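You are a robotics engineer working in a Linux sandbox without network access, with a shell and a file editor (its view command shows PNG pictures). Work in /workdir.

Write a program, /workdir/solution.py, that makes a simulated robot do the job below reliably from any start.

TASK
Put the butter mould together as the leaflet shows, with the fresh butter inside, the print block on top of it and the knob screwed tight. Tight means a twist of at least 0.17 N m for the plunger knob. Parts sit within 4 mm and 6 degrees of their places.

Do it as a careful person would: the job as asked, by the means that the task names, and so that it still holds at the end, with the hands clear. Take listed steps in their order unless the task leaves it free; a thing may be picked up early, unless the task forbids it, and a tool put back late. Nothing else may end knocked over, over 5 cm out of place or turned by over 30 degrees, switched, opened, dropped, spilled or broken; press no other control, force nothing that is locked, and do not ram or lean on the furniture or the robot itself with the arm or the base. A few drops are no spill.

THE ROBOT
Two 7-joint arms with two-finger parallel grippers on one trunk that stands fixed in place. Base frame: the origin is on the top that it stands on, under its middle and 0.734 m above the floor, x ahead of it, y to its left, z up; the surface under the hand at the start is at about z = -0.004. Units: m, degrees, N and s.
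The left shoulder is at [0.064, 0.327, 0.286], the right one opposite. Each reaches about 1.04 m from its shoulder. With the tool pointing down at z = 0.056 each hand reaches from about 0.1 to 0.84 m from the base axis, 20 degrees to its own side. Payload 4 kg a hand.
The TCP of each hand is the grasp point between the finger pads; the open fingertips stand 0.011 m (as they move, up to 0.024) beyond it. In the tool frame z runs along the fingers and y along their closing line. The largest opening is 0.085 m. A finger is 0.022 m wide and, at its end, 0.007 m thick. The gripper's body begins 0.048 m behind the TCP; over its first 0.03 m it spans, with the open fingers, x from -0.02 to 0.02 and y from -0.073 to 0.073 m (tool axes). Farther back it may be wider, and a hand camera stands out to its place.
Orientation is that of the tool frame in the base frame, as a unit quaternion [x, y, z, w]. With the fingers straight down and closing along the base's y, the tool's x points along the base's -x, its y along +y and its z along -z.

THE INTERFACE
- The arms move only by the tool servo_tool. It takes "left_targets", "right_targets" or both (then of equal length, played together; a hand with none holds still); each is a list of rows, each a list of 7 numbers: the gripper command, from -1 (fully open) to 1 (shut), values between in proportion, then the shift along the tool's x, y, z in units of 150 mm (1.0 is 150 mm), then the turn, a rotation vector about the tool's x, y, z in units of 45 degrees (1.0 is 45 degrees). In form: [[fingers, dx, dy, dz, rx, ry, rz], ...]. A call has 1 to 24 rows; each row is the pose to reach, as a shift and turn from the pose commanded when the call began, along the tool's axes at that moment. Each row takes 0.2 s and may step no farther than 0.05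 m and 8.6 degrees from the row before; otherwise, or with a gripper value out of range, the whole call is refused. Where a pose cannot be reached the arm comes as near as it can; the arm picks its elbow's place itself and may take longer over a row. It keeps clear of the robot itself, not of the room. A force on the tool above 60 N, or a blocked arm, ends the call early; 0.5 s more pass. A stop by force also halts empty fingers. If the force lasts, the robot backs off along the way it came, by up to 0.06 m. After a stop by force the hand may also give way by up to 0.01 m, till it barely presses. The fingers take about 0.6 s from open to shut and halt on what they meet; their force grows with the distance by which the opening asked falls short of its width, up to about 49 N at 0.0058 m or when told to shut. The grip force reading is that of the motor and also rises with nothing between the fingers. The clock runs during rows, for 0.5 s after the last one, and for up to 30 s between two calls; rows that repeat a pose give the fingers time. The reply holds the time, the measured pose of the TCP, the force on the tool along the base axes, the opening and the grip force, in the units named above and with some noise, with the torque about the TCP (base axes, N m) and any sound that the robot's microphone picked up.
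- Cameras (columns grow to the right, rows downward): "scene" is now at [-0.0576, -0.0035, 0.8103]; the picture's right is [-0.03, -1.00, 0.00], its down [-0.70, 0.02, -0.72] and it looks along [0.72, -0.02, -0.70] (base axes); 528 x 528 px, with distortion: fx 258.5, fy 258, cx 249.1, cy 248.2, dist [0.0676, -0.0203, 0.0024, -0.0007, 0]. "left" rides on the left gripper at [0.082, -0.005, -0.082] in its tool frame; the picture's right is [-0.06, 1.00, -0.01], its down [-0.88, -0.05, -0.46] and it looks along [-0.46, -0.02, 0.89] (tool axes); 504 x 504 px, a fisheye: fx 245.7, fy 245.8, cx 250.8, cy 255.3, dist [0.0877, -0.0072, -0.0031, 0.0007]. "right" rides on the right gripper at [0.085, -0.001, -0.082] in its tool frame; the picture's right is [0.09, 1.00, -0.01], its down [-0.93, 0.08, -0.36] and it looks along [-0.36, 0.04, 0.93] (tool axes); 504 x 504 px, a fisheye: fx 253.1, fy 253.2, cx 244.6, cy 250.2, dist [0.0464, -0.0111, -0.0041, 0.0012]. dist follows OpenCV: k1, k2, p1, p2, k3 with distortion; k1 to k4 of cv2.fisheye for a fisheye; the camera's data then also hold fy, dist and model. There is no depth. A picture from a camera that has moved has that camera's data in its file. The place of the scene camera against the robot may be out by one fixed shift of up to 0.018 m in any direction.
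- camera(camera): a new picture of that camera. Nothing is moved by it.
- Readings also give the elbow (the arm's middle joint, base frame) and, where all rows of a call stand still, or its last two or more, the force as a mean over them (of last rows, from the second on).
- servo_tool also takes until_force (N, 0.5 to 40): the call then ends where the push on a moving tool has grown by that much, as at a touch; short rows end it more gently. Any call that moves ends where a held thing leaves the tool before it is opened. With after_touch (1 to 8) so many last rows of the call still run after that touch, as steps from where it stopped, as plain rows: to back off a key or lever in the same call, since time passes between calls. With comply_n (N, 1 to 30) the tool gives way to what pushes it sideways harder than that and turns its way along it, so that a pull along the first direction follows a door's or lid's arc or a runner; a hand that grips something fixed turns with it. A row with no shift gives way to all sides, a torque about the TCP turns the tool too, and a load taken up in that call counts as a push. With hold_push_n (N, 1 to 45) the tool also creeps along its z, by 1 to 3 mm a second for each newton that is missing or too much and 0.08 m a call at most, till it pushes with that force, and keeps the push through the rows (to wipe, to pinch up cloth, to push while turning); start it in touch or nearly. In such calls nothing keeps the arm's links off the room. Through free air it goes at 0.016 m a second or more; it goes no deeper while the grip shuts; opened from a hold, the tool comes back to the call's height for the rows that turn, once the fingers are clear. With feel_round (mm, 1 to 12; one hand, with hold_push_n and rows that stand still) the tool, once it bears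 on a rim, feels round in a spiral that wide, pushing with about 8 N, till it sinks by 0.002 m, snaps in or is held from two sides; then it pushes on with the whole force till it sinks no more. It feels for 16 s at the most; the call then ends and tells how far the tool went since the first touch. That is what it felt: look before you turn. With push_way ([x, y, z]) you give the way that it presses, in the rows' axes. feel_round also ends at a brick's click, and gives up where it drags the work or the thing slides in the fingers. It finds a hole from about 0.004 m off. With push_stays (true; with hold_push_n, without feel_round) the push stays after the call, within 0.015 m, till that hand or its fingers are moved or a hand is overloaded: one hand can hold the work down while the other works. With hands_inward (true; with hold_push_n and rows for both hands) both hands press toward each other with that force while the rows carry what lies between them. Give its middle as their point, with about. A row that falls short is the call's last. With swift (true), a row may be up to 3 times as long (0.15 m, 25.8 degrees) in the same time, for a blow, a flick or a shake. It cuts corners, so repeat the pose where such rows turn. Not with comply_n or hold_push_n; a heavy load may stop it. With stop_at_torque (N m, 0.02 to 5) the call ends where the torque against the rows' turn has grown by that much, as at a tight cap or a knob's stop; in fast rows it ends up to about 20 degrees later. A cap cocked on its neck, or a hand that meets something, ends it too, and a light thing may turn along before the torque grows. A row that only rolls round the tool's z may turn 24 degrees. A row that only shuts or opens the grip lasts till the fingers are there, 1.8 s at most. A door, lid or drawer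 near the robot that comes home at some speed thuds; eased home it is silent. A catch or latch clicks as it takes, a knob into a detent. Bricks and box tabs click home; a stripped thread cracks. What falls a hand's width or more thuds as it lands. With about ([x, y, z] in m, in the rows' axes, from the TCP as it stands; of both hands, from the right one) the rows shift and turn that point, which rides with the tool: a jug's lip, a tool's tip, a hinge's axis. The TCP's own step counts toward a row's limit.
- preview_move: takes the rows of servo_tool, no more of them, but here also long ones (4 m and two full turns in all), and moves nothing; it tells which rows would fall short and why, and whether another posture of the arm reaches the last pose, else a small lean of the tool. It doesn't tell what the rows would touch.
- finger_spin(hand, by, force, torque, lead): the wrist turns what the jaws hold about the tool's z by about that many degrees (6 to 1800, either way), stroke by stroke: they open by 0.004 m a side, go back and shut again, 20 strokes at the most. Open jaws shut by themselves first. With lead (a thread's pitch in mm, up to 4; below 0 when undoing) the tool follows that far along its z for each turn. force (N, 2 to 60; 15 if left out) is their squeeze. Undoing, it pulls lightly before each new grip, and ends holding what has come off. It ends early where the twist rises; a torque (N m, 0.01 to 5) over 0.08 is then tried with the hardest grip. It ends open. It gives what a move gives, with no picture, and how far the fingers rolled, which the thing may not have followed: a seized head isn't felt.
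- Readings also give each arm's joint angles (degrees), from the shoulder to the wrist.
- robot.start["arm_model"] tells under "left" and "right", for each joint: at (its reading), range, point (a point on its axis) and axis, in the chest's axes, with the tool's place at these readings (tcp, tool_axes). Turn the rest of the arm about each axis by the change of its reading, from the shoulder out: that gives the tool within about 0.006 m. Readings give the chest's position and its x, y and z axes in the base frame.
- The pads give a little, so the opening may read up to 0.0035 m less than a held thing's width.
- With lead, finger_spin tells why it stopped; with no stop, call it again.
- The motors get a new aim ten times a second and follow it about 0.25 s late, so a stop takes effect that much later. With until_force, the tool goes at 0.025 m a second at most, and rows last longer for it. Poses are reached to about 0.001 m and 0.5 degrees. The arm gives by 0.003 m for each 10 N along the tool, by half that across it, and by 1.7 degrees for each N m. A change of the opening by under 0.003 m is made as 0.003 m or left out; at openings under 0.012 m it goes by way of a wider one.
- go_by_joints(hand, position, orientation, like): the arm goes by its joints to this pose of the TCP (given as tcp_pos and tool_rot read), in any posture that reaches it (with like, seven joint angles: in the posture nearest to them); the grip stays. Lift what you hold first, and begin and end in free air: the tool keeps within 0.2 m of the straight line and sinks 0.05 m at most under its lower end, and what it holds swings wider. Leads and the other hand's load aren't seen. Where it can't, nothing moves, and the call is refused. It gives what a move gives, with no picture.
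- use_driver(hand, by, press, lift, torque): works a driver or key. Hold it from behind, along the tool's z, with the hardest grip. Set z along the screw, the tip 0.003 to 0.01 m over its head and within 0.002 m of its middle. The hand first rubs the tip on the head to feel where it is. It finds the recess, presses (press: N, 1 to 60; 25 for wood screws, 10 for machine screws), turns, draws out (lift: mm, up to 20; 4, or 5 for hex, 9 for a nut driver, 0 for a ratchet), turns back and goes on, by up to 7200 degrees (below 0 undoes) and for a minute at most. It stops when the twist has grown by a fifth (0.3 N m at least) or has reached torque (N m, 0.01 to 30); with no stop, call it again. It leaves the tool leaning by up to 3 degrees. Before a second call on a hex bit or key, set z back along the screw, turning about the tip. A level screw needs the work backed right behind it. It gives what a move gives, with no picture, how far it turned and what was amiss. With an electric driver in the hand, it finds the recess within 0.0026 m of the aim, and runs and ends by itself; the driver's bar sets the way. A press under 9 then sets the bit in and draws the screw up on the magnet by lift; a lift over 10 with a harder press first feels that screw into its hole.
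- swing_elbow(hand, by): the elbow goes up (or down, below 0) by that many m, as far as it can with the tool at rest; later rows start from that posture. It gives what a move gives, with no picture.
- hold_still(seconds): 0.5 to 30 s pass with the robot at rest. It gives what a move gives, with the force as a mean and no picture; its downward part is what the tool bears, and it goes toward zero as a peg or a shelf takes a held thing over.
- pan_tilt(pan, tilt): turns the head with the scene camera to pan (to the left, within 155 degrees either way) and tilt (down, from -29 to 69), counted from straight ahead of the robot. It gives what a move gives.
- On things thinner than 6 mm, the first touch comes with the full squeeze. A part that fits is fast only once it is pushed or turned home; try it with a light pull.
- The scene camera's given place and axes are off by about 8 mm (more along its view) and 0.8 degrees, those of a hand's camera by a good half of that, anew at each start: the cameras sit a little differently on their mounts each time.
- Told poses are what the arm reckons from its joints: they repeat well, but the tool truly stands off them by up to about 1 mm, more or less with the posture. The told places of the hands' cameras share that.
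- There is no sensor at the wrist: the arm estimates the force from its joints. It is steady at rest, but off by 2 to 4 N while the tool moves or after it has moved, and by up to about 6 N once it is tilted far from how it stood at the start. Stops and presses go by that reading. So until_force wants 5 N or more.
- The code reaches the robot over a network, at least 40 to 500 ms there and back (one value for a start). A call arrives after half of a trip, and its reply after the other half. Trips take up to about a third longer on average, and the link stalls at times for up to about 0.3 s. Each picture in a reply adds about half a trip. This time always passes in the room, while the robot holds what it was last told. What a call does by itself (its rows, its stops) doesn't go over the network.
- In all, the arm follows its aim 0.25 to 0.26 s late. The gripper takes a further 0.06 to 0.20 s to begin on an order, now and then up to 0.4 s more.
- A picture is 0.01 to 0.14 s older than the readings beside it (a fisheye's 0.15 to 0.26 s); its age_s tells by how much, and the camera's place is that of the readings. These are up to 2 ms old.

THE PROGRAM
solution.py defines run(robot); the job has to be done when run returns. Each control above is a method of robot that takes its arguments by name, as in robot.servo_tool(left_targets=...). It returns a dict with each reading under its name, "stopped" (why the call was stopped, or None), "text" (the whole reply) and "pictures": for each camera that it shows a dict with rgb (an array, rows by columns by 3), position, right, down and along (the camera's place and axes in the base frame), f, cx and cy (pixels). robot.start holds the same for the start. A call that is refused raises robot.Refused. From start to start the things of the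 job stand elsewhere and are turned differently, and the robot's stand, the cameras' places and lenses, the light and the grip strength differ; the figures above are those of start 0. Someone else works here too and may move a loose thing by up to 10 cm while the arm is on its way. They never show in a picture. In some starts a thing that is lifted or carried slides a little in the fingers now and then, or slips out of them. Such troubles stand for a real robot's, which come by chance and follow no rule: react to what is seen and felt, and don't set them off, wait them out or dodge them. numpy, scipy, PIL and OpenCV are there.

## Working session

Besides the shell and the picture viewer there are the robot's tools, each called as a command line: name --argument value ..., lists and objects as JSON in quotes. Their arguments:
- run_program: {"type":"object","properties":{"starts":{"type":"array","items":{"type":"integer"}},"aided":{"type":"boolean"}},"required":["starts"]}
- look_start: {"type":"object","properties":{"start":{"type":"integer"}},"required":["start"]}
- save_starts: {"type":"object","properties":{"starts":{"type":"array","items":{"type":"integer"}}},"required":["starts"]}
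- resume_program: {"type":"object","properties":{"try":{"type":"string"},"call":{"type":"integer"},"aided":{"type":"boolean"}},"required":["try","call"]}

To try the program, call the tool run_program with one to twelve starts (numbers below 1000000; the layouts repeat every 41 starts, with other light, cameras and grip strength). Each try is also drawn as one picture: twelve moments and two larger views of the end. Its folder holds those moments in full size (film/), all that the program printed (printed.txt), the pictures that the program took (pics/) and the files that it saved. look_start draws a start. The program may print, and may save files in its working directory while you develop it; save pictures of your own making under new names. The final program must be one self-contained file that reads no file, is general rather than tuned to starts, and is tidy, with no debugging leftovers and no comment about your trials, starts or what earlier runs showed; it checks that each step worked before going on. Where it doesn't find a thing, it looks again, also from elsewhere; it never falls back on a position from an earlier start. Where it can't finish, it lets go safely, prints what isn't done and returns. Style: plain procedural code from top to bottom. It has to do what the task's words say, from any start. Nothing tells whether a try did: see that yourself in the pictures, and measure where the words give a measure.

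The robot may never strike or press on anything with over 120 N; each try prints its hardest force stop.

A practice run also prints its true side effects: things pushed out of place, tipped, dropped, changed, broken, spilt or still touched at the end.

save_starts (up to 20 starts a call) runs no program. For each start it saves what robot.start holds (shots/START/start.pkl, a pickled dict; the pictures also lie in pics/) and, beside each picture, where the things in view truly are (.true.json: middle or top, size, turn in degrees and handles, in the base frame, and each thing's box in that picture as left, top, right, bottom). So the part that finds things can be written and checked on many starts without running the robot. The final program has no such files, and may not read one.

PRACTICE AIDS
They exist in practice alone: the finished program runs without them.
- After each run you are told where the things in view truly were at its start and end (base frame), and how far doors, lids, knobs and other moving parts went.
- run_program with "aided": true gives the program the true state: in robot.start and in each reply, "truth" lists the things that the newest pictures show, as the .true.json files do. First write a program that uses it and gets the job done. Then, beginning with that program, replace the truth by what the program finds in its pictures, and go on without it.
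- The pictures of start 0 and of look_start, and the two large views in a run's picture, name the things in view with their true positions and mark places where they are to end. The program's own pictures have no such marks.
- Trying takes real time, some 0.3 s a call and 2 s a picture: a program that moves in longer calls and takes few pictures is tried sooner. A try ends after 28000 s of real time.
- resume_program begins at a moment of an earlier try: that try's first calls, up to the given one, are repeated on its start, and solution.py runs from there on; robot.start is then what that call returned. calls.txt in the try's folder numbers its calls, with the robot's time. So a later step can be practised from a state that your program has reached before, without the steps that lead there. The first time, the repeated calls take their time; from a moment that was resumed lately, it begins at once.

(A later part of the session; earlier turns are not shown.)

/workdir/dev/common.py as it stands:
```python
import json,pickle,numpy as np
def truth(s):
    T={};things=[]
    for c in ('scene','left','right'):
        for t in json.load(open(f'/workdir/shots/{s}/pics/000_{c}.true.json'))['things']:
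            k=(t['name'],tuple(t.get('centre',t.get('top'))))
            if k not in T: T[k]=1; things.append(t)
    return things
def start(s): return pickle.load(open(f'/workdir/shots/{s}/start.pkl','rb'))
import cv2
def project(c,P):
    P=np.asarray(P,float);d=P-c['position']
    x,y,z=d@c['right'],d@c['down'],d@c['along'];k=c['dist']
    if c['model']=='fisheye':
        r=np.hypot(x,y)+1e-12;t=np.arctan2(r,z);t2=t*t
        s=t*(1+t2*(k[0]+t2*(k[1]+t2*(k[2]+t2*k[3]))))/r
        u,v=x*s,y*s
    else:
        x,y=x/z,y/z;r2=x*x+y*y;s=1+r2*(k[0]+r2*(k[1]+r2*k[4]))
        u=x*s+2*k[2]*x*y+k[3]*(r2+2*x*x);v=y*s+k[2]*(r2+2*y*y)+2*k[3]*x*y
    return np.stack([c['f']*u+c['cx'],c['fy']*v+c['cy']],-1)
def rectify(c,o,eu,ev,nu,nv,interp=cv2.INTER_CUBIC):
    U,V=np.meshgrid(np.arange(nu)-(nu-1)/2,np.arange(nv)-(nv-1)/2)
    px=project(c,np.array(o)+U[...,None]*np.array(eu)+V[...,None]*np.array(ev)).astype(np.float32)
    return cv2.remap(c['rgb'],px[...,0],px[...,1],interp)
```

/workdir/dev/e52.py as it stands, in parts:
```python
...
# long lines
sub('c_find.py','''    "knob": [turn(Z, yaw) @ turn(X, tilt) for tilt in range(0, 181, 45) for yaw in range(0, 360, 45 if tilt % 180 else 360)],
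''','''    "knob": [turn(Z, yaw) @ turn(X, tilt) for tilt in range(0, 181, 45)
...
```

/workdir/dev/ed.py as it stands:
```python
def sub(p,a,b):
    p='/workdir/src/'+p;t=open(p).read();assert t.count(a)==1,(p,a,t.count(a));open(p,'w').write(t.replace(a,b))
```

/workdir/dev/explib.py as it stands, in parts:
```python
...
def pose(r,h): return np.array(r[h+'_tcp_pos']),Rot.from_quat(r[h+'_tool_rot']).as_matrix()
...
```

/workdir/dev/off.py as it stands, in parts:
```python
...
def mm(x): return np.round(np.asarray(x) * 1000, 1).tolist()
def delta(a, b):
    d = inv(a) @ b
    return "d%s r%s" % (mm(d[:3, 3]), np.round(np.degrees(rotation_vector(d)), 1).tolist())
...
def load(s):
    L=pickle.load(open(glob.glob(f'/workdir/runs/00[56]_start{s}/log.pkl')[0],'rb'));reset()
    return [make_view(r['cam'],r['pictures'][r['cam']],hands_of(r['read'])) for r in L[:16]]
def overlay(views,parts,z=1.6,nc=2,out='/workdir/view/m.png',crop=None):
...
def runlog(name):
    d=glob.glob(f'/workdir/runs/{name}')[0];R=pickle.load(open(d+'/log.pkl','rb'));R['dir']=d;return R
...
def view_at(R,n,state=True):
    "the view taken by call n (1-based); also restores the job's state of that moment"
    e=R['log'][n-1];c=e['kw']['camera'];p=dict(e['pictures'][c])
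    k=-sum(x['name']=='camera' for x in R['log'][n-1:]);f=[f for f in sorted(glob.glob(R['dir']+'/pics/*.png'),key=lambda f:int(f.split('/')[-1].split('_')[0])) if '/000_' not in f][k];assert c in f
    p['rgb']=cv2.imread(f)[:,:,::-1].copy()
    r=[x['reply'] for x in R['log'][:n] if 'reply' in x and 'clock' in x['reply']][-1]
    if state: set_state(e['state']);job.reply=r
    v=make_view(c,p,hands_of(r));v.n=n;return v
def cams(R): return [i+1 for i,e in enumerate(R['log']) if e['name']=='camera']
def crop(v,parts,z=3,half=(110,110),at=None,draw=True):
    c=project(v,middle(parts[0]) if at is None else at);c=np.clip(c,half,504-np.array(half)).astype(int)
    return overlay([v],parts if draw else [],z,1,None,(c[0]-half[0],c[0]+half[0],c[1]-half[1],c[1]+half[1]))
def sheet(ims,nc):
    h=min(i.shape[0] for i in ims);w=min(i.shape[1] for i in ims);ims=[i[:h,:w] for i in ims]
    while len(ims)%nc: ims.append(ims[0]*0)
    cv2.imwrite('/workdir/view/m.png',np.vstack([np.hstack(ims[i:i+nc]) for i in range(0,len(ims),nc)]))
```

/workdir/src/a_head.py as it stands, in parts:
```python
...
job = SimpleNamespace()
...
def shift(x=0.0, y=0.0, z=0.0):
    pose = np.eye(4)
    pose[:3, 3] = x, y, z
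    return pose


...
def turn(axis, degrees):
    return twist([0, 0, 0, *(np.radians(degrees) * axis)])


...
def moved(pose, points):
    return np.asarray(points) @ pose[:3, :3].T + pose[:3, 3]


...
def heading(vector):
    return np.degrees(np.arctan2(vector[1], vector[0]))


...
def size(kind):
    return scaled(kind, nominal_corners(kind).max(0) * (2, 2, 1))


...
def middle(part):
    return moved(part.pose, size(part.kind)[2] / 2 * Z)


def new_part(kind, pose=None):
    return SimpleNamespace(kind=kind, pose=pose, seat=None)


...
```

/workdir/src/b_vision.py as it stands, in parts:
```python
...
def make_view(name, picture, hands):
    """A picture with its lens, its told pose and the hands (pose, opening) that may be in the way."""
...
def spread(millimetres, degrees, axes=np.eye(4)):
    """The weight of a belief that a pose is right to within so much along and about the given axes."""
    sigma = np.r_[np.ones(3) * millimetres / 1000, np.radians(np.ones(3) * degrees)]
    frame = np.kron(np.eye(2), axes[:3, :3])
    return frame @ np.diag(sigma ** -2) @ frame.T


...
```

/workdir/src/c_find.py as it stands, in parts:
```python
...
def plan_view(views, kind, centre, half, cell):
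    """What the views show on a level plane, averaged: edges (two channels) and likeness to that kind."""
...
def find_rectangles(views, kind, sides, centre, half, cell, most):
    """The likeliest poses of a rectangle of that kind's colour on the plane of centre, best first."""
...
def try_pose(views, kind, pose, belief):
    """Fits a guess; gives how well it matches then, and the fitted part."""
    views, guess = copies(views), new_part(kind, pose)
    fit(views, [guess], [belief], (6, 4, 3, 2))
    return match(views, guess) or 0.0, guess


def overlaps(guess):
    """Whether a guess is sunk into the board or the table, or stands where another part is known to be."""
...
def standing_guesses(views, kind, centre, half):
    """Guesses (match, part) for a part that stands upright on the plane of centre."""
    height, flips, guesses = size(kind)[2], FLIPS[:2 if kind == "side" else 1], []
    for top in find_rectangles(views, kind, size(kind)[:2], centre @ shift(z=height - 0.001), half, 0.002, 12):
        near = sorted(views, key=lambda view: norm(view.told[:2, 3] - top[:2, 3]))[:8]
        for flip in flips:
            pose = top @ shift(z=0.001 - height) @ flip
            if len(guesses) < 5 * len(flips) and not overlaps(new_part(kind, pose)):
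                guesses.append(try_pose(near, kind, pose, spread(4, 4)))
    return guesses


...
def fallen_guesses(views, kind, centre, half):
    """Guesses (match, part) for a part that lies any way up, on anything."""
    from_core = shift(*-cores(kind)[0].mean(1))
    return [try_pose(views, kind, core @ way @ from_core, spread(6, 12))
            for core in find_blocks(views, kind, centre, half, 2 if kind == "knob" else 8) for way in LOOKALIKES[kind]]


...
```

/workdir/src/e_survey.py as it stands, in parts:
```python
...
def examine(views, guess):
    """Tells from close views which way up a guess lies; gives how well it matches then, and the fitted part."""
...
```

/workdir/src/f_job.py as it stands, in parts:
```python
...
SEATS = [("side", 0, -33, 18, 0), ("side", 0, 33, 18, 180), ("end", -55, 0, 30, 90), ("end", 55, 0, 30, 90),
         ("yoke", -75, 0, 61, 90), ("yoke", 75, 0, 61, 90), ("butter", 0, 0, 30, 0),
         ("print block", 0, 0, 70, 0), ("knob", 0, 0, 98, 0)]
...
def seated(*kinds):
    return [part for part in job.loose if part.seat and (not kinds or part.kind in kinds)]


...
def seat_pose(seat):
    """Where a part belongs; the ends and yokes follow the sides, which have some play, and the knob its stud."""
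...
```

```bash
cd /workdir; cat dev/off.py dev/tr.py; ls runs/047_start20486 runs/047_start20486/pics | head -60
```

```text
"offline harness: exec the src files and load survey logs"
import sys,glob,time; sys.path.insert(0,'/workdir/dev')
from common import truth,start,pickle
for f in sorted(glob.glob('/workdir/src/*.py')): exec(compile(open(f).read(),f,'exec'))
def mm(x): return np.round(np.asarray(x) * 1000, 1).tolist()
def delta(a, b):
    d = inv(a) @ b
    return "d%s r%s" % (mm(d[:3, 3]), np.round(np.degrees(rotation_vector(d)), 1).tolist())
VERBOSE=[True]
def dbg(*a):
    if VERBOSE[0]: print("    " + " ".join(("%.4g" % x if isinstance(x, float) else str(x)) for x in a).replace("np.float64", "").replace("np.float32", ""))
np.set_printoptions(precision=2,suppress=True,linewidth=170)
KIND={'mould base':'base','long mould side':'side','short mould end':'end','yoke':'yoke','print block':'print block','block of fresh butter':'butter','plunger knob':'knob','black work board':'board'}
def tpose(r,h):
    M=shift(*r[h+'_tcp_pos']);M[:3,:3]=Rotation.from_quat(r[h+'_tool_rot']).as_matrix();return M
def hands_of(r): return [(tpose(r,h),r[h+'_gripper_width']) for h in HANDS]
def true_parts(T):
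    out=[]
    for t in T:
        if t['name'] in KIND:
            k=KIND[t['name']];z=t['centre'][2] if k=='board' else t['centre'][2]-t['size'][2]/2
            out.append(new_part(k,shift(*t['centre'][:2],z)@turn(Z,t['yaw']+(90 if k in('end','yoke') else 0))))
    return out
def reset(): job.scale=0.97;job.mount={n:np.eye(4) for n in(*HANDS,'scene')};job.parts=[]
def load(s):
    L=pickle.load(open(glob.glob(f'/workdir/runs/00[56]_start{s}/log.pkl')[0],'rb'));reset()
    return [make_view(r['cam'],r['pictures'][r['cam']],hands_of(r['read'])) for r in L[:16]]
def overlay(views,parts,z=1.6,nc=2,out='/workdir/view/m.png',crop=None):
    ims=[]
    for v in views:
        im=cv2.resize(v.image.astype(np.uint8),None,fx=z,fy=z,interpolation=cv2.INTER_CUBIC)
        for p in parts:
            for a in project(v,visible_edges(v,p))[:,:2]: cv2.line(im,*[tuple(np.round(((q+.5)*z-.5)*8).astype(int)) for q in a],(255,0,255),1,cv2.LINE_AA,3)
        c=crop or (0,504,0,504);ims.append(im[int(c[2]*z):int(c[3]*z),int(c[0]*z):int(c[1]*z)])
    while len(ims)%nc: ims.append(ims[0]*0)
    M=np.vstack([np.hstack(ims[i:i+nc]) for i in range(0,len(ims),nc)])[:,:,::-1]
    if out: cv2.imwrite(out,M)
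    return M
SETS=(0,2,3,4,7,9,17,27,29,34,38)

def true_job(s):
    "job state from the saved truth of a start"
    reset();T=truth(s);job.scale=[t for t in T if t['name']=='mould base'][0]['size'][0]/.22;P=true_parts(T)
    job.base=[p for p in P if p.kind=='base'][0];job.board=new_part('board',job.base.pose@shift(0,-.06*job.scale));job.loose=[p for p in P if p.kind not in('board','base')]
    lf=[t for t in T if 'leaflet' in t['name']]
    job.leaflet=new_part('leaflet',shift(*lf[0]['centre'][:2],lf[0]['foot_top_z'][0]+.004)@turn(Z,lf[0]['yaw']+LEAFTURN)@shift(0,-.097)@turn(X,-29) if lf else None)
    job.parts=[job.board,job.leaflet,job.base,*job.loose];job.held={}
LEAFTURN=0
def runlog(name):
    d=glob.glob(f'/workdir/runs/{name}')[0];R=pickle.load(open(d+'/log.pkl','rb'));R['dir']=d;return R
def set_state(st):
    import copy
    vars(job).update(copy.deepcopy(st))
def view_at(R,n,state=True):
    "the view taken by call n (1-based); also restores the job's state of that moment"
    e=R['log'][n-1];c=e['kw']['camera'];p=dict(e['pictures'][c])
    k=-sum(x['name']=='camera' for x in R['log'][n-1:]);f=[f for f in sorted(glob.glob(R['dir']+'/pics/*.png'),key=lambda f:int(f.split('/')[-1].split('_')[0])) if '/000_' not in f][k];assert c in f
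    p['rgb']=cv2.imread(f)[:,:,::-1].copy()
    r=[x['reply'] for x in R['log'][:n] if 'reply' in x and 'clock' in x['reply']][-1]
    if state: set_state(e['state']);job.reply=r
    v=make_view(c,p,hands_of(r));v.n=n;return v
def cams(R): return [i+1 for i,e in enumerate(R['log']) if e['name']=='camera']
def crop(v,parts,z=3,half=(110,110),at=None,draw=True):
    c=project(v,middle(parts[0]) if at is None else at);c=np.clip(c,half,504-np.array(half)).astype(int)
    return overlay([v],parts if draw else [],z,1,None,(c[0]-half[0],c[0]+half[0],c[1]-half[1],c[1]+half[1]))
def sheet(ims,nc):
    h=min(i.shape[0] for i in ims);w=min(i.shape[1] for i in ims);ims=[i[:h,:w] for i in ims]
    while len(ims)%nc: ims.append(ims[0]*0)
    cv2.imwrite('/workdir/view/m.png',np.vstack([np.hstack(ims[i:i+nc]) for i in range(0,len(ims),nc)]))
"tr.py RUN [before after]: log around each TROUBLE"
import sys,glob
b,a=(int(sys.argv[2]),int(sys.argv[3])) if len(sys.argv)>2 else (8,6)
for d in sorted(glob.glob('/workdir/runs/'+sys.argv[1])):
    L=[l for l in open(d+'/log.txt').read().split('\n') if ' camera [' not in l and 'guides' not in l and 'identify 0 []' not in l and not ('identify' in l and l.endswith('[]'))]
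    print('=====',d);last=-1;n=0
    for i,l in enumerate(L):
        if 'TROUBLE' in l and (len(sys.argv)<5 or sys.argv[4] in l):
            n+=1
            if len(sys.argv)>5 and n>int(sys.argv[5]): break
            if i-b>last+1: print('  ...')
            for j in range(max(last+1,i-b),min(len(L),i+a+1)): print(L[j][:230]);last=j
runs/047_start20486:
calls.txt
film
film.png
log.pkl
log.txt
pics
printed.txt
solution.py

runs/047_start20486/pics:
000_left.json
000_left.png
000_right.json
000_right.png
000_scene.json
000_scene.png
009_right.json
009_right.png
010_left.json
010_left.png
011_scene.json
011_scene.png
015_right.json
015_right.png
019_right.json
019_right.png
023_right.json
023_right.png
027_right.json
027_right.png
033_left.json
033_left.png
036_left.json
036_left.png
040_left.json
040_left.png
044_left.json
044_left.png
048_left.json
048_left.png
052_left.json
052_left.png
056_left.json
056_left.png
060_left.json
060_left.png
067_right.json
067_right.png
071_right.json
071_right.png
075_right.json
075_right.png
079_right.json
079_right.png
090_right.json
090_right.png
094_right.json
094_right.png
097_right.json
```

```bash
cd /workdir/dev && cat > t51.py <<'E'
from off import *
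R=runlog('047_start20486')
C=cams(R);print(C[:24])
V=[view_at(R,n) for n in C[3:11]]
view_at(R,C[19])
for p in job.parts:
    if p.pose is not None: p.pose=shift(z=-.0209)@p.pose
job.mount={n:np.eye(4) for n in job.mount}
overlay(V,[],0.8,4)
for n in C[:24]:
    t=R['log'][n-1]['reply'].get('truth',[])
    print(n,[(np.round(x['centre'],3).tolist(),round(x['yaw'])) for x in t if 'side' in x['name']])
E
python3 t51.py
```

```text
[7, 8, 9, 12, 15, 18, 21, 25, 28, 31, 34, 37, 40, 43, 46, 51, 54, 57, 60, 69, 72, 75, 78, 82]
7 [([0.236, -0.133, 0.039], 50), ([0.594, 0.266, 0.039], 53)]
8 [([0.236, -0.133, 0.039], 50), ([0.594, 0.266, 0.039], 53)]
9 [([0.236, -0.133, 0.039], 50), ([0.594, 0.266, 0.039], 53)]
12 [([0.236, -0.133, 0.039], 50), ([0.594, 0.266, 0.039], 53)]
15 [([0.236, -0.133, 0.039], 50), ([0.594, 0.266, 0.039], 53)]
18 [([0.236, -0.133, 0.039], 50), ([0.594, 0.266, 0.039], 53)]
21 [([0.236, -0.133, 0.039], 50), ([0.594, 0.266, 0.039], 53)]
25 [([0.236, -0.133, 0.039], 50), ([0.594, 0.266, 0.039], 53)]
28 [([0.236, -0.133, 0.039], 50), ([0.594, 0.266, 0.039], 53)]
31 [([0.236, -0.133, 0.039], 50), ([0.594, 0.266, 0.039], 53)]
34 [([0.236, -0.133, 0.039], 50), ([0.594, 0.266, 0.039], 53)]
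37 [([0.236, -0.133, 0.039], 50), ([0.594, 0.266, 0.039], 53)]
40 [([0.236, -0.133, 0.039], 50), ([0.594, 0.266, 0.039], 53)]
43 [([0.236, -0.133, 0.039], 50), ([0.594, 0.266, 0.039], 53)]
46 [([0.236, -0.133, 0.039], 50), ([0.594, 0.266, 0.039], 53)]
51 [([0.236, -0.133, 0.039], 50), ([0.594, 0.266, 0.039], 53)]
54 [([0.236, -0.133, 0.039], 50), ([0.594, 0.266, 0.039], 53)]
57 [([0.236, -0.133, 0.039], 50), ([0.594, 0.266, 0.039], 53)]
60 [([0.236, -0.133, 0.039], 50), ([0.594, 0.266, 0.039], 53)]
69 [([0.236, -0.133, 0.039], 50), ([0.596, 0.268, 0.039], 53)]
72 [([0.236, -0.133, 0.039], 50), ([0.596, 0.268, 0.039], 53)]
75 [([0.236, -0.133, 0.039], 50), ([0.596, 0.268, 0.039], 53)]
78 [([0.236, -0.133, 0.039], 50), ([0.596, 0.268, 0.039], 53)]
82 [([0.236, -0.133, 0.039], 50), ([0.596, 0.268, 0.039], 53)]
```

View /workdir/view/m.png

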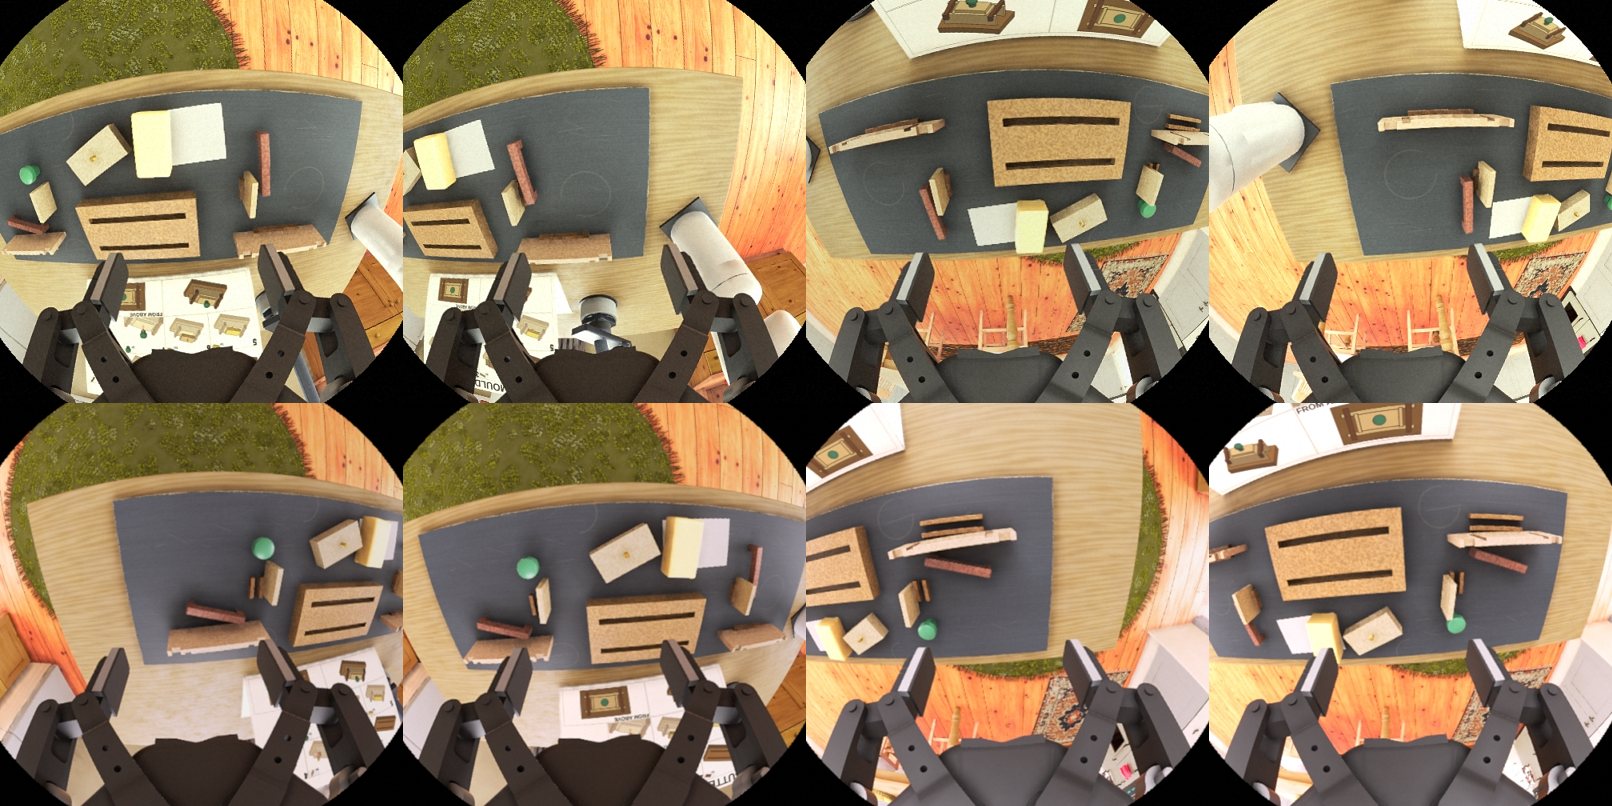

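```bash
cd /workdir/dev && cat > t51.py <<'E'
from off import *
R=runlog('047_start20486')
C=cams(R)
V=[view_at(R,n) for n in C[3:11]]
view_at(R,C[19])
cor=shift(z=-.0209)
for p in job.parts:
    if p.pose is not None: p.pose=cor@p.pose
for v in V[0],V[-1]: job.mount[v.name]=inv(v.told)@cor@v.told@job.mount[v.name]
for p in job.loose: p.pose=None
kind='side';height=size(kind)[2];centre=job.board.pose
tops=find_rectangles(V, kind, size(kind)[:2], centre @ shift(z=height - 0.001), (0.5,0.27), 0.002, 12)
for t in tops: print(mm(t[:3,3]),heading(t[:,0]), overlaps(new_part(kind,t@shift(z=0.001-height))))
G=standing_guesses(V,kind,centre,(0.5,0.27))
for s,g in G: print(round(s,2),mm(middle(g)))
P=plan_view(V,kind,centre @ shift(z=height - 0.001), (0.5,0.27), 0.002)
cv2.imwrite('../view/m.png',cv2.resize(np.vstack([norm(P[...,:2],axis=2),P[...,2]])*255,None,fx=2,fy=2))
E
python3 t51.py
```

```text
[233.7, -131.9, 70.7] 50.363568439107624 False
[451.9, 32.0, 70.7] 60.863568439107915 True
[439.9, 41.7, 70.7] 66.86356843910778 True
[467.8, 22.2, 70.7] 50.363568439107624 True
[455.5, 59.7, 70.7] -147.63643156089432 True
[424.9, 20.3, 70.7] -149.13643156089455 True
[485.3, 42.1, 70.7] -131.1364315608925 True
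[468.2, 51.3, 70.7] 59.36356843910791 True
[278.2, 79.0, 70.7] -150.63643156089478 False
[427.9, 78.4, 70.7] 51.86356843910771 True
[692.0, 476.2, 70.7] 51.86356843910771 False
[417.0, 60.7, 70.7] -150.63643156089478 True
0.8 [235.3, -132.5, 39.8]
0.68 [235.3, -132.5, 39.8]
0.22 [275.8, 77.0, 35.4]
0.24 [276.4, 76.9, 36.0]
0.15 [690.9, 480.4, 39.1]
0.12 [694.1, 482.0, 41.4][ WARN:0@3.006] global loadsave.cpp:1063 imwrite_ Unsupported depth image for selected encoder is fallbacked to CV_8U.
```

View /workdir/view/m.png

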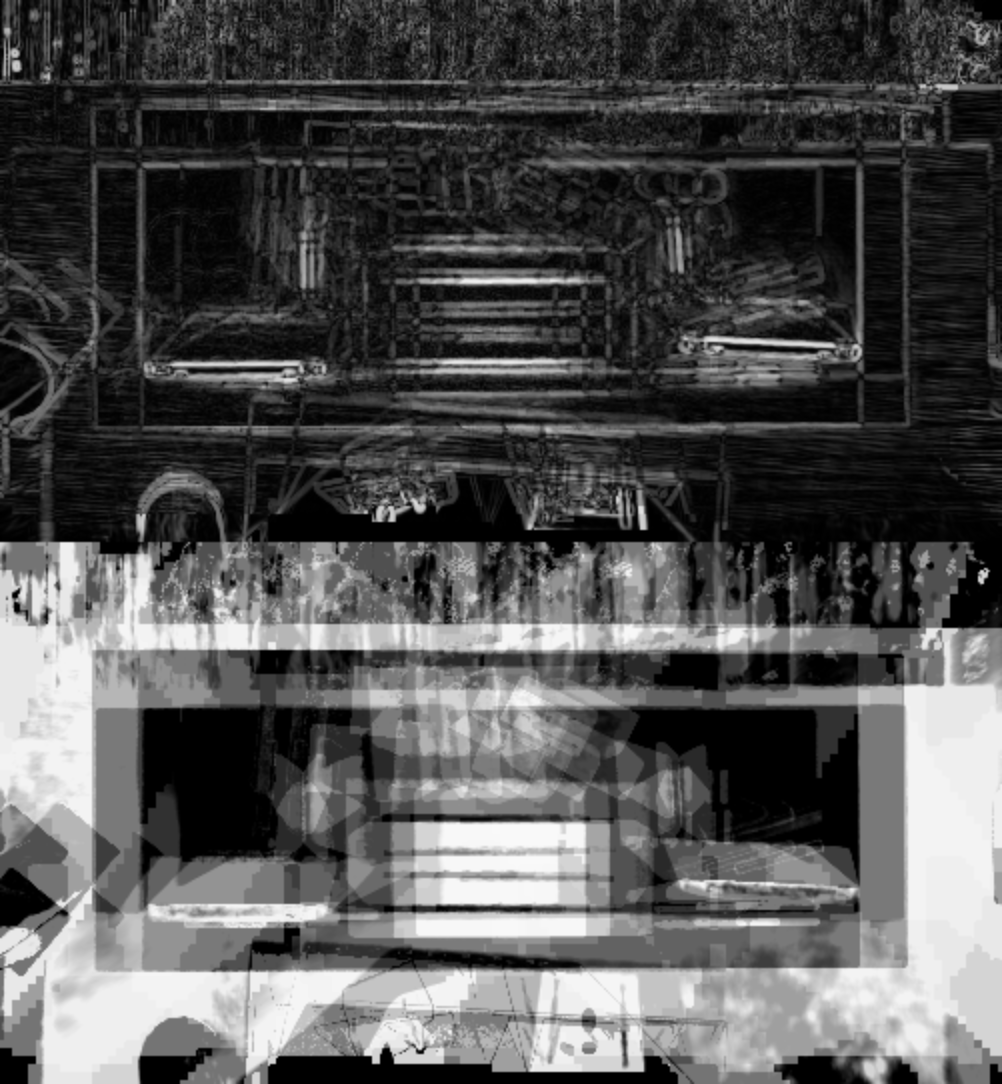

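```bash
cd /workdir/dev && cat >> t51.py <<'E'
cell=.002;plan=P;length,width=size(kind)[:2]/cell
long_run, short_run = (int(side * 0.45) * 2 + 1 for side in (length, width))
cen=centre @ shift(z=height - 0.001)
for name,pt,yaws in (('missed',(.594,.266,.07),(1.5,3,4.5)),('found',(.2353,-.1325,.07),(0,)),('base',(.4519,.032,.07),(10.5,)),('base',(.4678,.0222,.07),(0,))):
  for yaw in yaws:
        c, s = np.cos(np.radians(yaw)), np.sin(np.radians(yaw))
        spin, old_middle = np.array([[c, s], [-s, c]]), (np.array(plan.shape[1::-1]) - 1) / 2
        new_middle = np.ceil(np.abs(spin) @ old_middle).astype(int) + 4
        turned = cv2.warpAffine(plan, np.c_[spin, new_middle - spin @ old_middle], tuple(2 * new_middle + 1))
        across = turned[..., 0] * float(c * c - s * s) + turned[..., 1] * float(2 * c * s)
        across = cv2.GaussianBlur(across, (3, 3), 0.6)
        flanks, tips = cv2.blur(-across, (long_run, 1)), cv2.blur(across, (1, short_run))
        edges = np.array([np.roll(flanks, way * round(width / 2), 0) for way in (-1, 1)]
                         + [np.roll(tips, way * round(length / 2), 1) for way in (-1, 1)])
        col=cv2.blur(turned[..., 2], (long_run, short_run))
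        score = col ** 2 * (edges.mean(0) + edges.min(0) + 0.1)
        q=np.rint(moved(inv(cen@turn(Z,yaw)),np.array(pt))[:2]/cell+new_middle).astype(int)
        w=score[q[1]-3:q[1]+4,q[0]-3:q[0]+4];j,i=np.unravel_index(w.argmax(),w.shape);j+=q[1]-3;i+=q[0]-3
        print(name,yaw,'score %.3f col %.2f'%(score[j,i],col[j,i]),edges[:,j,i],(i-q[0],j-q[1]), length)
        if name!='base':
            print(tips[j,i-50:i-38],tips[j,i+38:i+50])
E
python3 t51.py 2>&1 | tail -12
```

```text
0.15 [690.9, 480.4, 39.1]
0.12 [694.1, 482.0, 41.4]
missed 1.5 score 0.149 col 0.56 [0.26 0.51 0.22 0.1 ] (np.int64(0), np.int64(-1)) 88.47753646868864
[-0.1  -0.11 -0.08  0.01  0.18  0.21  0.1  -0.13 -0.09  0.17  0.2  -0.05] [-0.29 -0.16  0.06 -0.03 -0.25 -0.14  0.22  0.37  0.21  0.04 -0.02 -0.03]
missed 3 score 0.158 col 0.53 [0.34 0.66 0.13 0.15] (np.int64(-1), np.int64(0)) 88.47753646868864
[-0.12 -0.13 -0.12 -0.08  0.01  0.15  0.15  0.01 -0.16 -0.08  0.14  0.1 ] [-0.31 -0.29 -0.08  0.2   0.15 -0.06  0.13  0.43  0.44  0.19  0.02 -0.04]
missed 4.5 score 0.121 col 0.50 [0.42 0.67 0.16 0.06] (np.int64(-1), np.int64(1)) 88.47753646868864
[-0.14 -0.14 -0.11 -0.06  0.03  0.1   0.06 -0.1  -0.2  -0.07  0.08 -0.02] [-0.25 -0.22 -0.02  0.16  0.05 -0.06  0.16  0.36  0.33  0.14 -0.01 -0.04]
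found 0 score 0.655 col 0.80 [0.53 0.66 0.43 0.42] (np.int64(0), np.int64(1)) 88.47753646868864
[-0.13 -0.06  0.01  0.05  0.16  0.38  0.42  0.28  0.26  0.37  0.22 -0.12] [-0.24 -0.13  0.13  0.23  0.07  0.13  0.43  0.44  0.13 -0.15 -0.24 -0.26]
base 10.5 score 0.292 col 0.88 [0.19 0.14 0.13 0.14] (np.int64(0), np.int64(0)) 88.47753646868864
base 0 score 0.269 col 0.95 [-0.01  0.67  0.    0.18] (np.int64(0), np.int64(0)) 88.47753646868864
```

```bash
cd /workdir/dev && python3 - <<'E'
from ed import sub
sub('c_find.py',"half, 0.002, 12):","half, 0.002, 30):")
sub('c_find.py',"if len(guesses) < 5 * len(flips) and","if len(guesses) < 7 * len(flips) and")
E
sed -i 's/(0.5,0.27), 0.002, 12)/(0.5,0.27), 0.002, 30)/' t51.py; time python3 t51.py 2>&1 | head -46 | grep -v True
```

```text
[ WARN:0@4.816] global loadsave.cpp:1063 imwrite_ Unsupported depth image for selected encoder is fallbacked to CV_8U.
[233.7, -131.9, 70.7] 50.363568439107624 False
[278.2, 79.0, 70.7] -150.63643156089478 False
[692.0, 476.2, 70.7] 51.86356843910771 False
[597.4, 260.3, 70.7] -132.6364315608926 False
[125.0, -122.2, 70.7] 77.363568439107 False
[218.3, -126.3, 70.7] -140.13643156089333 False
[216.5, -147.5, 70.7] -132.6364315608926 False
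[418.6, 244.7, 70.7] 62.3635684391079 False
[414.6, -499.8, 70.7] 140.36356843909795 False
[411.4, -351.5, 70.7] -141.6364315608935 False
[208.6, 19.5, 70.7] 56.36356843910787 False
[388.2, 209.4, 70.7] 60.863568439107915 False
[841.0, 294.4, 70.7] 138.86356843909803 False
[441.2, -315.2, 70.7] -143.13643156089367 False
[296.9, 72.9, 70.7] 50.363568439107624 False
[255.9, 34.8, 70.7] 75.86356843910715 False
[707.7, 462.4, 70.7] 50.363568439107624 False
0.8 [235.3, -132.5, 39.8]
0.68 [235.3, -132.5, 39.8]
0.22 [275.8, 77.0, 35.4]
0.24 [276.4, 76.9, 36.0]
0.15 [690.9, 480.4, 39.1]
0.12 [694.1, 482.0, 41.4]
0.58 [594.4, 265.6, 37.4]
0.66 [594.4, 265.6, 37.5]
0.2 [126.2, -115.0, 33.9]
0.15 [125.6, -117.0, 35.7]
0.36 [224.3, -125.7, 34.6]
0.4 [226.7, -127.4, 36.8]
0.45 [221.3, -149.1, 39.4]
0.48 [221.4, -149.2, 39.8]
missed 1.5 score 0.149 col 0.56 [0.26 0.51 0.22 0.1 ] (np.int64(0), np.int64(-1)) 88.47753646868864
real	0m5.052s
user	0m5.372s
sys	0m0.249s
```

```bash
cd /workdir && cat runs/045_start68/printed.txt; sed -n 130,175p runs/045_start68/calls.txt | cut -c1-200; ls runs/045_start68/pics/*.png | head -70 | xargs -n1 basename | tr '\n' ' '
```

```text
Setback: the end slipped out of the fingers.
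Setback: the end is not to be found.
Setback: the end is not to be found.
Setback: the end is not to be found.
Not done: end not in its place, end not in its place, yoke not in its place, yoke not in its place, butter not in its place, print block not in its place, knob not in its place, knob not tight.
130 253.9 s go_by_joints
131 254.9 s hold_still
132 255.0 s camera
133 256.2 s servo_tool
134 257.3 s hold_still
135 257.4 s camera
136 258.7 s servo_tool
137 261.0 s servo_tool
138 262.1 s servo_tool
139 263.3 s servo_tool
140 264.5 s servo_tool
141 266.2 s servo_tool
142 268.2 s go_by_joints
143 269.3 s hold_still
144 269.3 s camera
145 269.4 s camera
146 273.2 s servo_tool
147 274.0 s servo_tool
148 275.1 s hold_still
149 275.1 s camera
150 275.2 s camera
151 277.1 s servo_tool
152 278.0 s servo_tool
153 279.6 s servo_tool
154 281.0 s servo_tool
155 284.4 s go_by_joints
156 288.0 s go_by_joints
157 289.0 s hold_still
158 289.1 s camera
159 294.4 s go_by_joints
160 295.5 s hold_still
161 295.5 s camera
162 300.5 s go_by_joints
163 301.6 s hold_still
164 301.6 s camera
165 306.9 s go_by_joints
166 307.9 s hold_still
167 308.0 s camera
168 317.0 s go_by_joints
169 318.0 s hold_still
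170 318.1 s camera
171 323.4 s go_by_joints
172 324.4 s hold_still
173 324.5 s camera
174 329.5 s go_by_joints
175 330.5 s hold_still
000_left.png 000_right.png 000_scene.png 009_right.png 010_left.png 011_scene.png 015_right.png 018_right.png 022_right.png 025_right.png 031_left.png 034_left.png 038_left.png 041_left.png 045_left.png 049_left.png 053_left.png 057_left.png 064_right.png 068_right.png 072_right.png 075_right.png 089_right.png 092_right.png 102_right.png 103_left.png 108_right.png 109_left.png 117_right.png 118_left.png 124_left.png 127_left.png 137_right.png 138_left.png 142_right.png 143_left.png 151_right.png 152_left.png 158_right.png 161_right.png 171_right.png 172_left.png 176_right.png 177_left.png 186_right.png 189_right.png 193_right.png 196_right.png 200_right.png 203_right.png 206_right.png 210_right.png 213_right.png 217_right.png 220_right.png 226_left.png 229_left.png 232_left.png 236_left.png 241_right.png 244_right.png 247_right.png 250_right.png 254_right.png 257_right.png 260_right.png 263_right.png 267_right.png 272_right.png 276_right.png 
```

```bash
cd /workdir && grep -n "0.002, 30\|7 \* len" src/c_find.py; python3 - <<'E'
import cv2,numpy as np
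n='176_right 177_left 186_right 189_right 193_right 196_right 200_right 203_right'.split()
I=[cv2.resize(cv2.imread(f'runs/045_start68/pics/{k}.png'),None,fx=.8,fy=.8) for k in n]
cv2.imwrite('view/m.png',np.vstack([np.hstack(I[:4]),np.hstack(I[4:])]))
E
cat runs/045_start68/pics/186_right.json; ls runs/045_start68
```

```text
114:    for top in find_rectangles(views, kind, size(kind)[:2], centre @ shift(z=height - 0.001), half, 0.002, 30):
118:            if len(guesses) < 7 * len(flips) and not overlaps(new_part(kind, pose)):
{"position": [0.3864, -0.1145, 0.2962], "right": [-0.9695, 0.2403, 0.049], "down": [0.2404, 0.8922, 0.3822], "along": [0.0481, 0.3823, -0.9227], "f": 247.0, "cx": 253.2, "cy": 259.4, "fy": 247.0, "dist": [0.0814, 0.0114, -0.0055, 0.0008], "model": "fisheye", "age_s": 0.166}calls.txt
film
film.png
pics
printed.txt
solution.py
```

View /workdir/view/m.png

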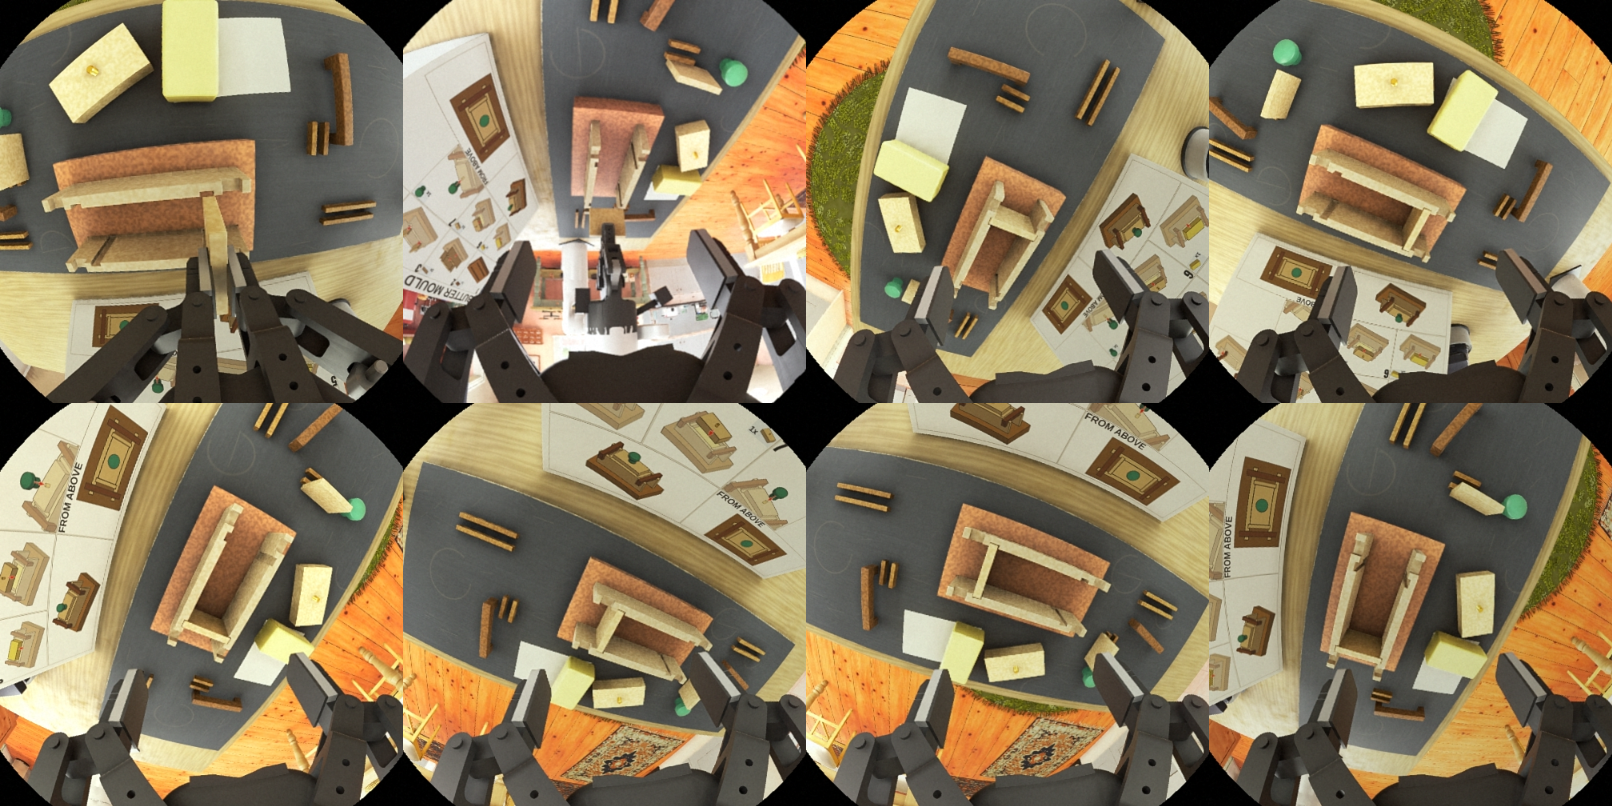

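```bash
cd /workdir/dev && grep -n "pick end" -A22 ../runs/047_start68/log.txt | head -30 | cut -c1-160; cat > t52.py <<'E'
from off import *
import json
R=runlog('047_start68')
n=[n for n in cams(R) if R['log'][n-1]['state']['held'] and R['log'][n-1]['state']['held'].part.kind=='end'][2]
v=view_at(R,n);print(n,v.name)
rel=inv(v.told)@v.hands[0][0]
part=job.held.part;job.held=None;last=part.pose;part.pose=None
def load2(k):
    p=json.load(open(f'../runs/045_start68/pics/{k}_right.json'));p['rgb']=cv2.imread(f'../runs/045_start68/pics/{k}_right.png')[:,:,::-1].copy()
    w=make_view('right',p,[]);w.hands=[(w.told@rel,.085)];return w
far=[load2(k) for k in (186,189,193,196)];close=[load2(k) for k in (200,203,206)]
if __name__=='__main__':
    point=moved(last,np.zeros(3));centre=shift(*point[:2], job.board.pose[2, 3]);kind='end'
    G=fallen_guesses(far, kind, centre, 0.22) + standing_guesses(far, kind, centre, (0.24, 0.24))
    for s,g in sorted(G,key=lambda e:-e[0])[:8]: print('%.2f'%s,mm(middle(g)),overlaps(g),delta(seat_pose(SEATS[2]),g.pose))
    s,g=try_pose(far,kind,seat_pose(SEATS[2]),spread(4,4));print('seat %.2f'%s,overlaps(g),delta(seat_pose(SEATS[2]),g.pose))
    s,g=examine(close,g);print(s,overlaps(g),delta(seat_pose(SEATS[2]),g.pose))
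    for s,g in sorted(G,key=lambda e:-e[0])[:3]:
        s,g=examine(close,g);print(s,overlaps(g),delta(seat_pose(SEATS[2]),g.pose))
    sheet([crop(v,[g,*seated()],3,(80,80)) for v in close],3)
E
python3 t52.py
```

```text
344:    pick end right cost 0.44 [359.6, -145.5, 32.8] d[-0.0, 0.0, 56.1] r[0.0, 180.0, 0.0] 0.03285
345-328 t709.4 go_by r  p[359.8, -145.8, 190.3] F[0.6, -0.6, 0.4] w85.1 g0.0 q[32, 14, 1, 114, 0, 52, -71]
346-330 camera ['right']
347-    track end *0.45 d[-0.9, -0.4, 0.0] r[0.0, -0.0, -1.5] | 0.45 
348-    TROUBLE the end is not where it was
349-331 t714.0 go_by l  p[420.1, 480.4, 379.8] F[0.4, -0.5, 0.3] w85.1 g0.0 q[-22, 10, 1, 81, 0, 88, 0]
350-332 t718.1 go_by r  p[344.5, -182.1, 220.0] F[-0.5, 0.5, -0.4] w85.1 g0.0 q[31, 8, 4, 116, -1, 57, -139]
351-334 camera ['right']
352-335 t724.6 go_by r  p[396.4, -161.0, 219.7] F[-0.8, -0.4, -1.2] w85.1 g0.0 q[25, 15, -2, 106, 1, 59, -50]
353-337 camera ['right']
354-338 t730.6 go_by r  p[374.9, -108.8, 219.9] F[-0.5, 0.1, 0.3] w85.1 g0.1 q[33, 16, -2, 105, 1, 59, 31]
355-340 camera ['right']
356-341 t736.9 go_by r  p[322.5, -130.7, 220.3] F[0.2, 0.7, 1.2] w85.1 g0.1 q[32, 9, -5, 114, 1, 57, 120]
357-343 camera ['right']
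358-    seek end [359.6, -145.5, 32.8] 0.91[ 0.375 -0.158  0.033] 0.91[ 0.375 -0.158  0.033] 0.70[ 0.375 -0.158  0.036]
359-344 t747.0 go_by r  p[381.9, -165.4, 134.3] F[0.0, -1.6, -0.2] w85.1 g0.1 q[27, 21, 1, 117, 0, 42, 110]
360-346 camera ['right']
361-347 t755.0 go_by r  p[364.7, -161.1, 133.9] F[-0.1, 1.3, 0.4] w85.1 g0.0 q[29, 20, 0, 119, 0, 41, -12]
362-349 camera ['right']
363-350 t763.0 go_by r  p[377.1, -148.9, 134.3] F[-0.1, -1.0, 0.7] w85.1 g0.1 q[31, 22, 2, 116, -1, 42, -132]
364-352 camera ['right']
365-    examine end [374.6, -158.5, 33.0] 0.84(0) 0.47(82) 0.61(179) 0.59(89)
366-    examine end [362.1, -147.1, 33.0] 0.40(0) 0.37(88) 0.31(179) 0.41(89)
--
372:    pick end left cost 0.50 [610.5, 132.4, 32.8] d[-0.0, 0.0, 56.1] r[0.0, 180.0, 0.0] 0.03285
373-355 t774.1 go_by l  p[610.3, 132.3, 189.8] F[0.3, -0.2, -0.2] w85.1 g0.1 q[20, 43, 0, 65, 0, 73, 24]
374-357 camera ['left']
375-    track end *0.93 d[0.1, 0.1, 0.0] r[0.0, -0.0, -0.0] | 0.93 
376-358 t776.4 servo l  p[610.2, 133.1, 103.0] F[-0.3, -0.5, 1.6] w85.1 g0.0
377-360 camera ['left']
374 right
0.90 [610.5, 132.7, 33.1] False d[-79.0, -232.4, -29.2] r[-0.4, 0.2, -3.4]
0.90 [610.5, 132.7, 33.1] False d[-79.0, -232.4, -29.2] r[0.2, 0.7, 176.6]
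0.90 [610.4, 132.6, 33.3] False d[-79.0, -232.3, -29.0] r[-0.5, 0.1, -3.4]
0.90 [610.3, 132.5, 33.4] False d[-78.9, -232.2, -28.9] r[-0.5, 0.2, -3.4]
0.80 [610.4, 132.6, 35.4] False d[-78.9, -232.1, 26.2] r[-5.4, -179.9, 0.2]
0.80 [610.3, 132.6, 35.5] False d[-78.8, -232.0, 26.3] r[-5.3, -179.9, 0.3]
0.80 [610.5, 132.7, 35.2] False d[-78.9, -232.2, 26.0] r[179.8, -5.4, -0.1]
0.59 [608.2, 129.4, 39.1] False d[-105.4, -224.8, 6.0] r[126.5, -0.3, 113.6]
seat 0.90 False d[0.7, 0.1, 0.2] r[0.0, -0.5, 0.3]
    examine end [400.6, 5.3, 62.5] 0.86(0) 0.72(89) 0.72(178) 0.63(92)
0.8509839355356397 False d[-0.2, 0.2, 1.3] r[0.5, 0.1, 0.3]
    examine end [610.5, 132.7, 33.1] 0.87(0) 0.48(85) 0.74(179) 0.49(91)
0.8729848713882401 False d[-78.8, -232.6, -29.8] r[-0.2, -0.1, -3.4]
    examine end [610.5, 132.7, 33.1] 0.87(0) 0.49(91) 0.74(179) 0.47(85)
0.8730382802811718 False d[-78.8, -232.6, -29.8] r[-0.1, 0.3, 176.6]
    examine end [610.4, 132.6, 33.3] 0.87(0) 0.48(85) 0.74(179) 0.49(91)
0.8729847403992477 False d[-78.8, -232.6, -29.8] r[-0.2, -0.1, -3.4]
```

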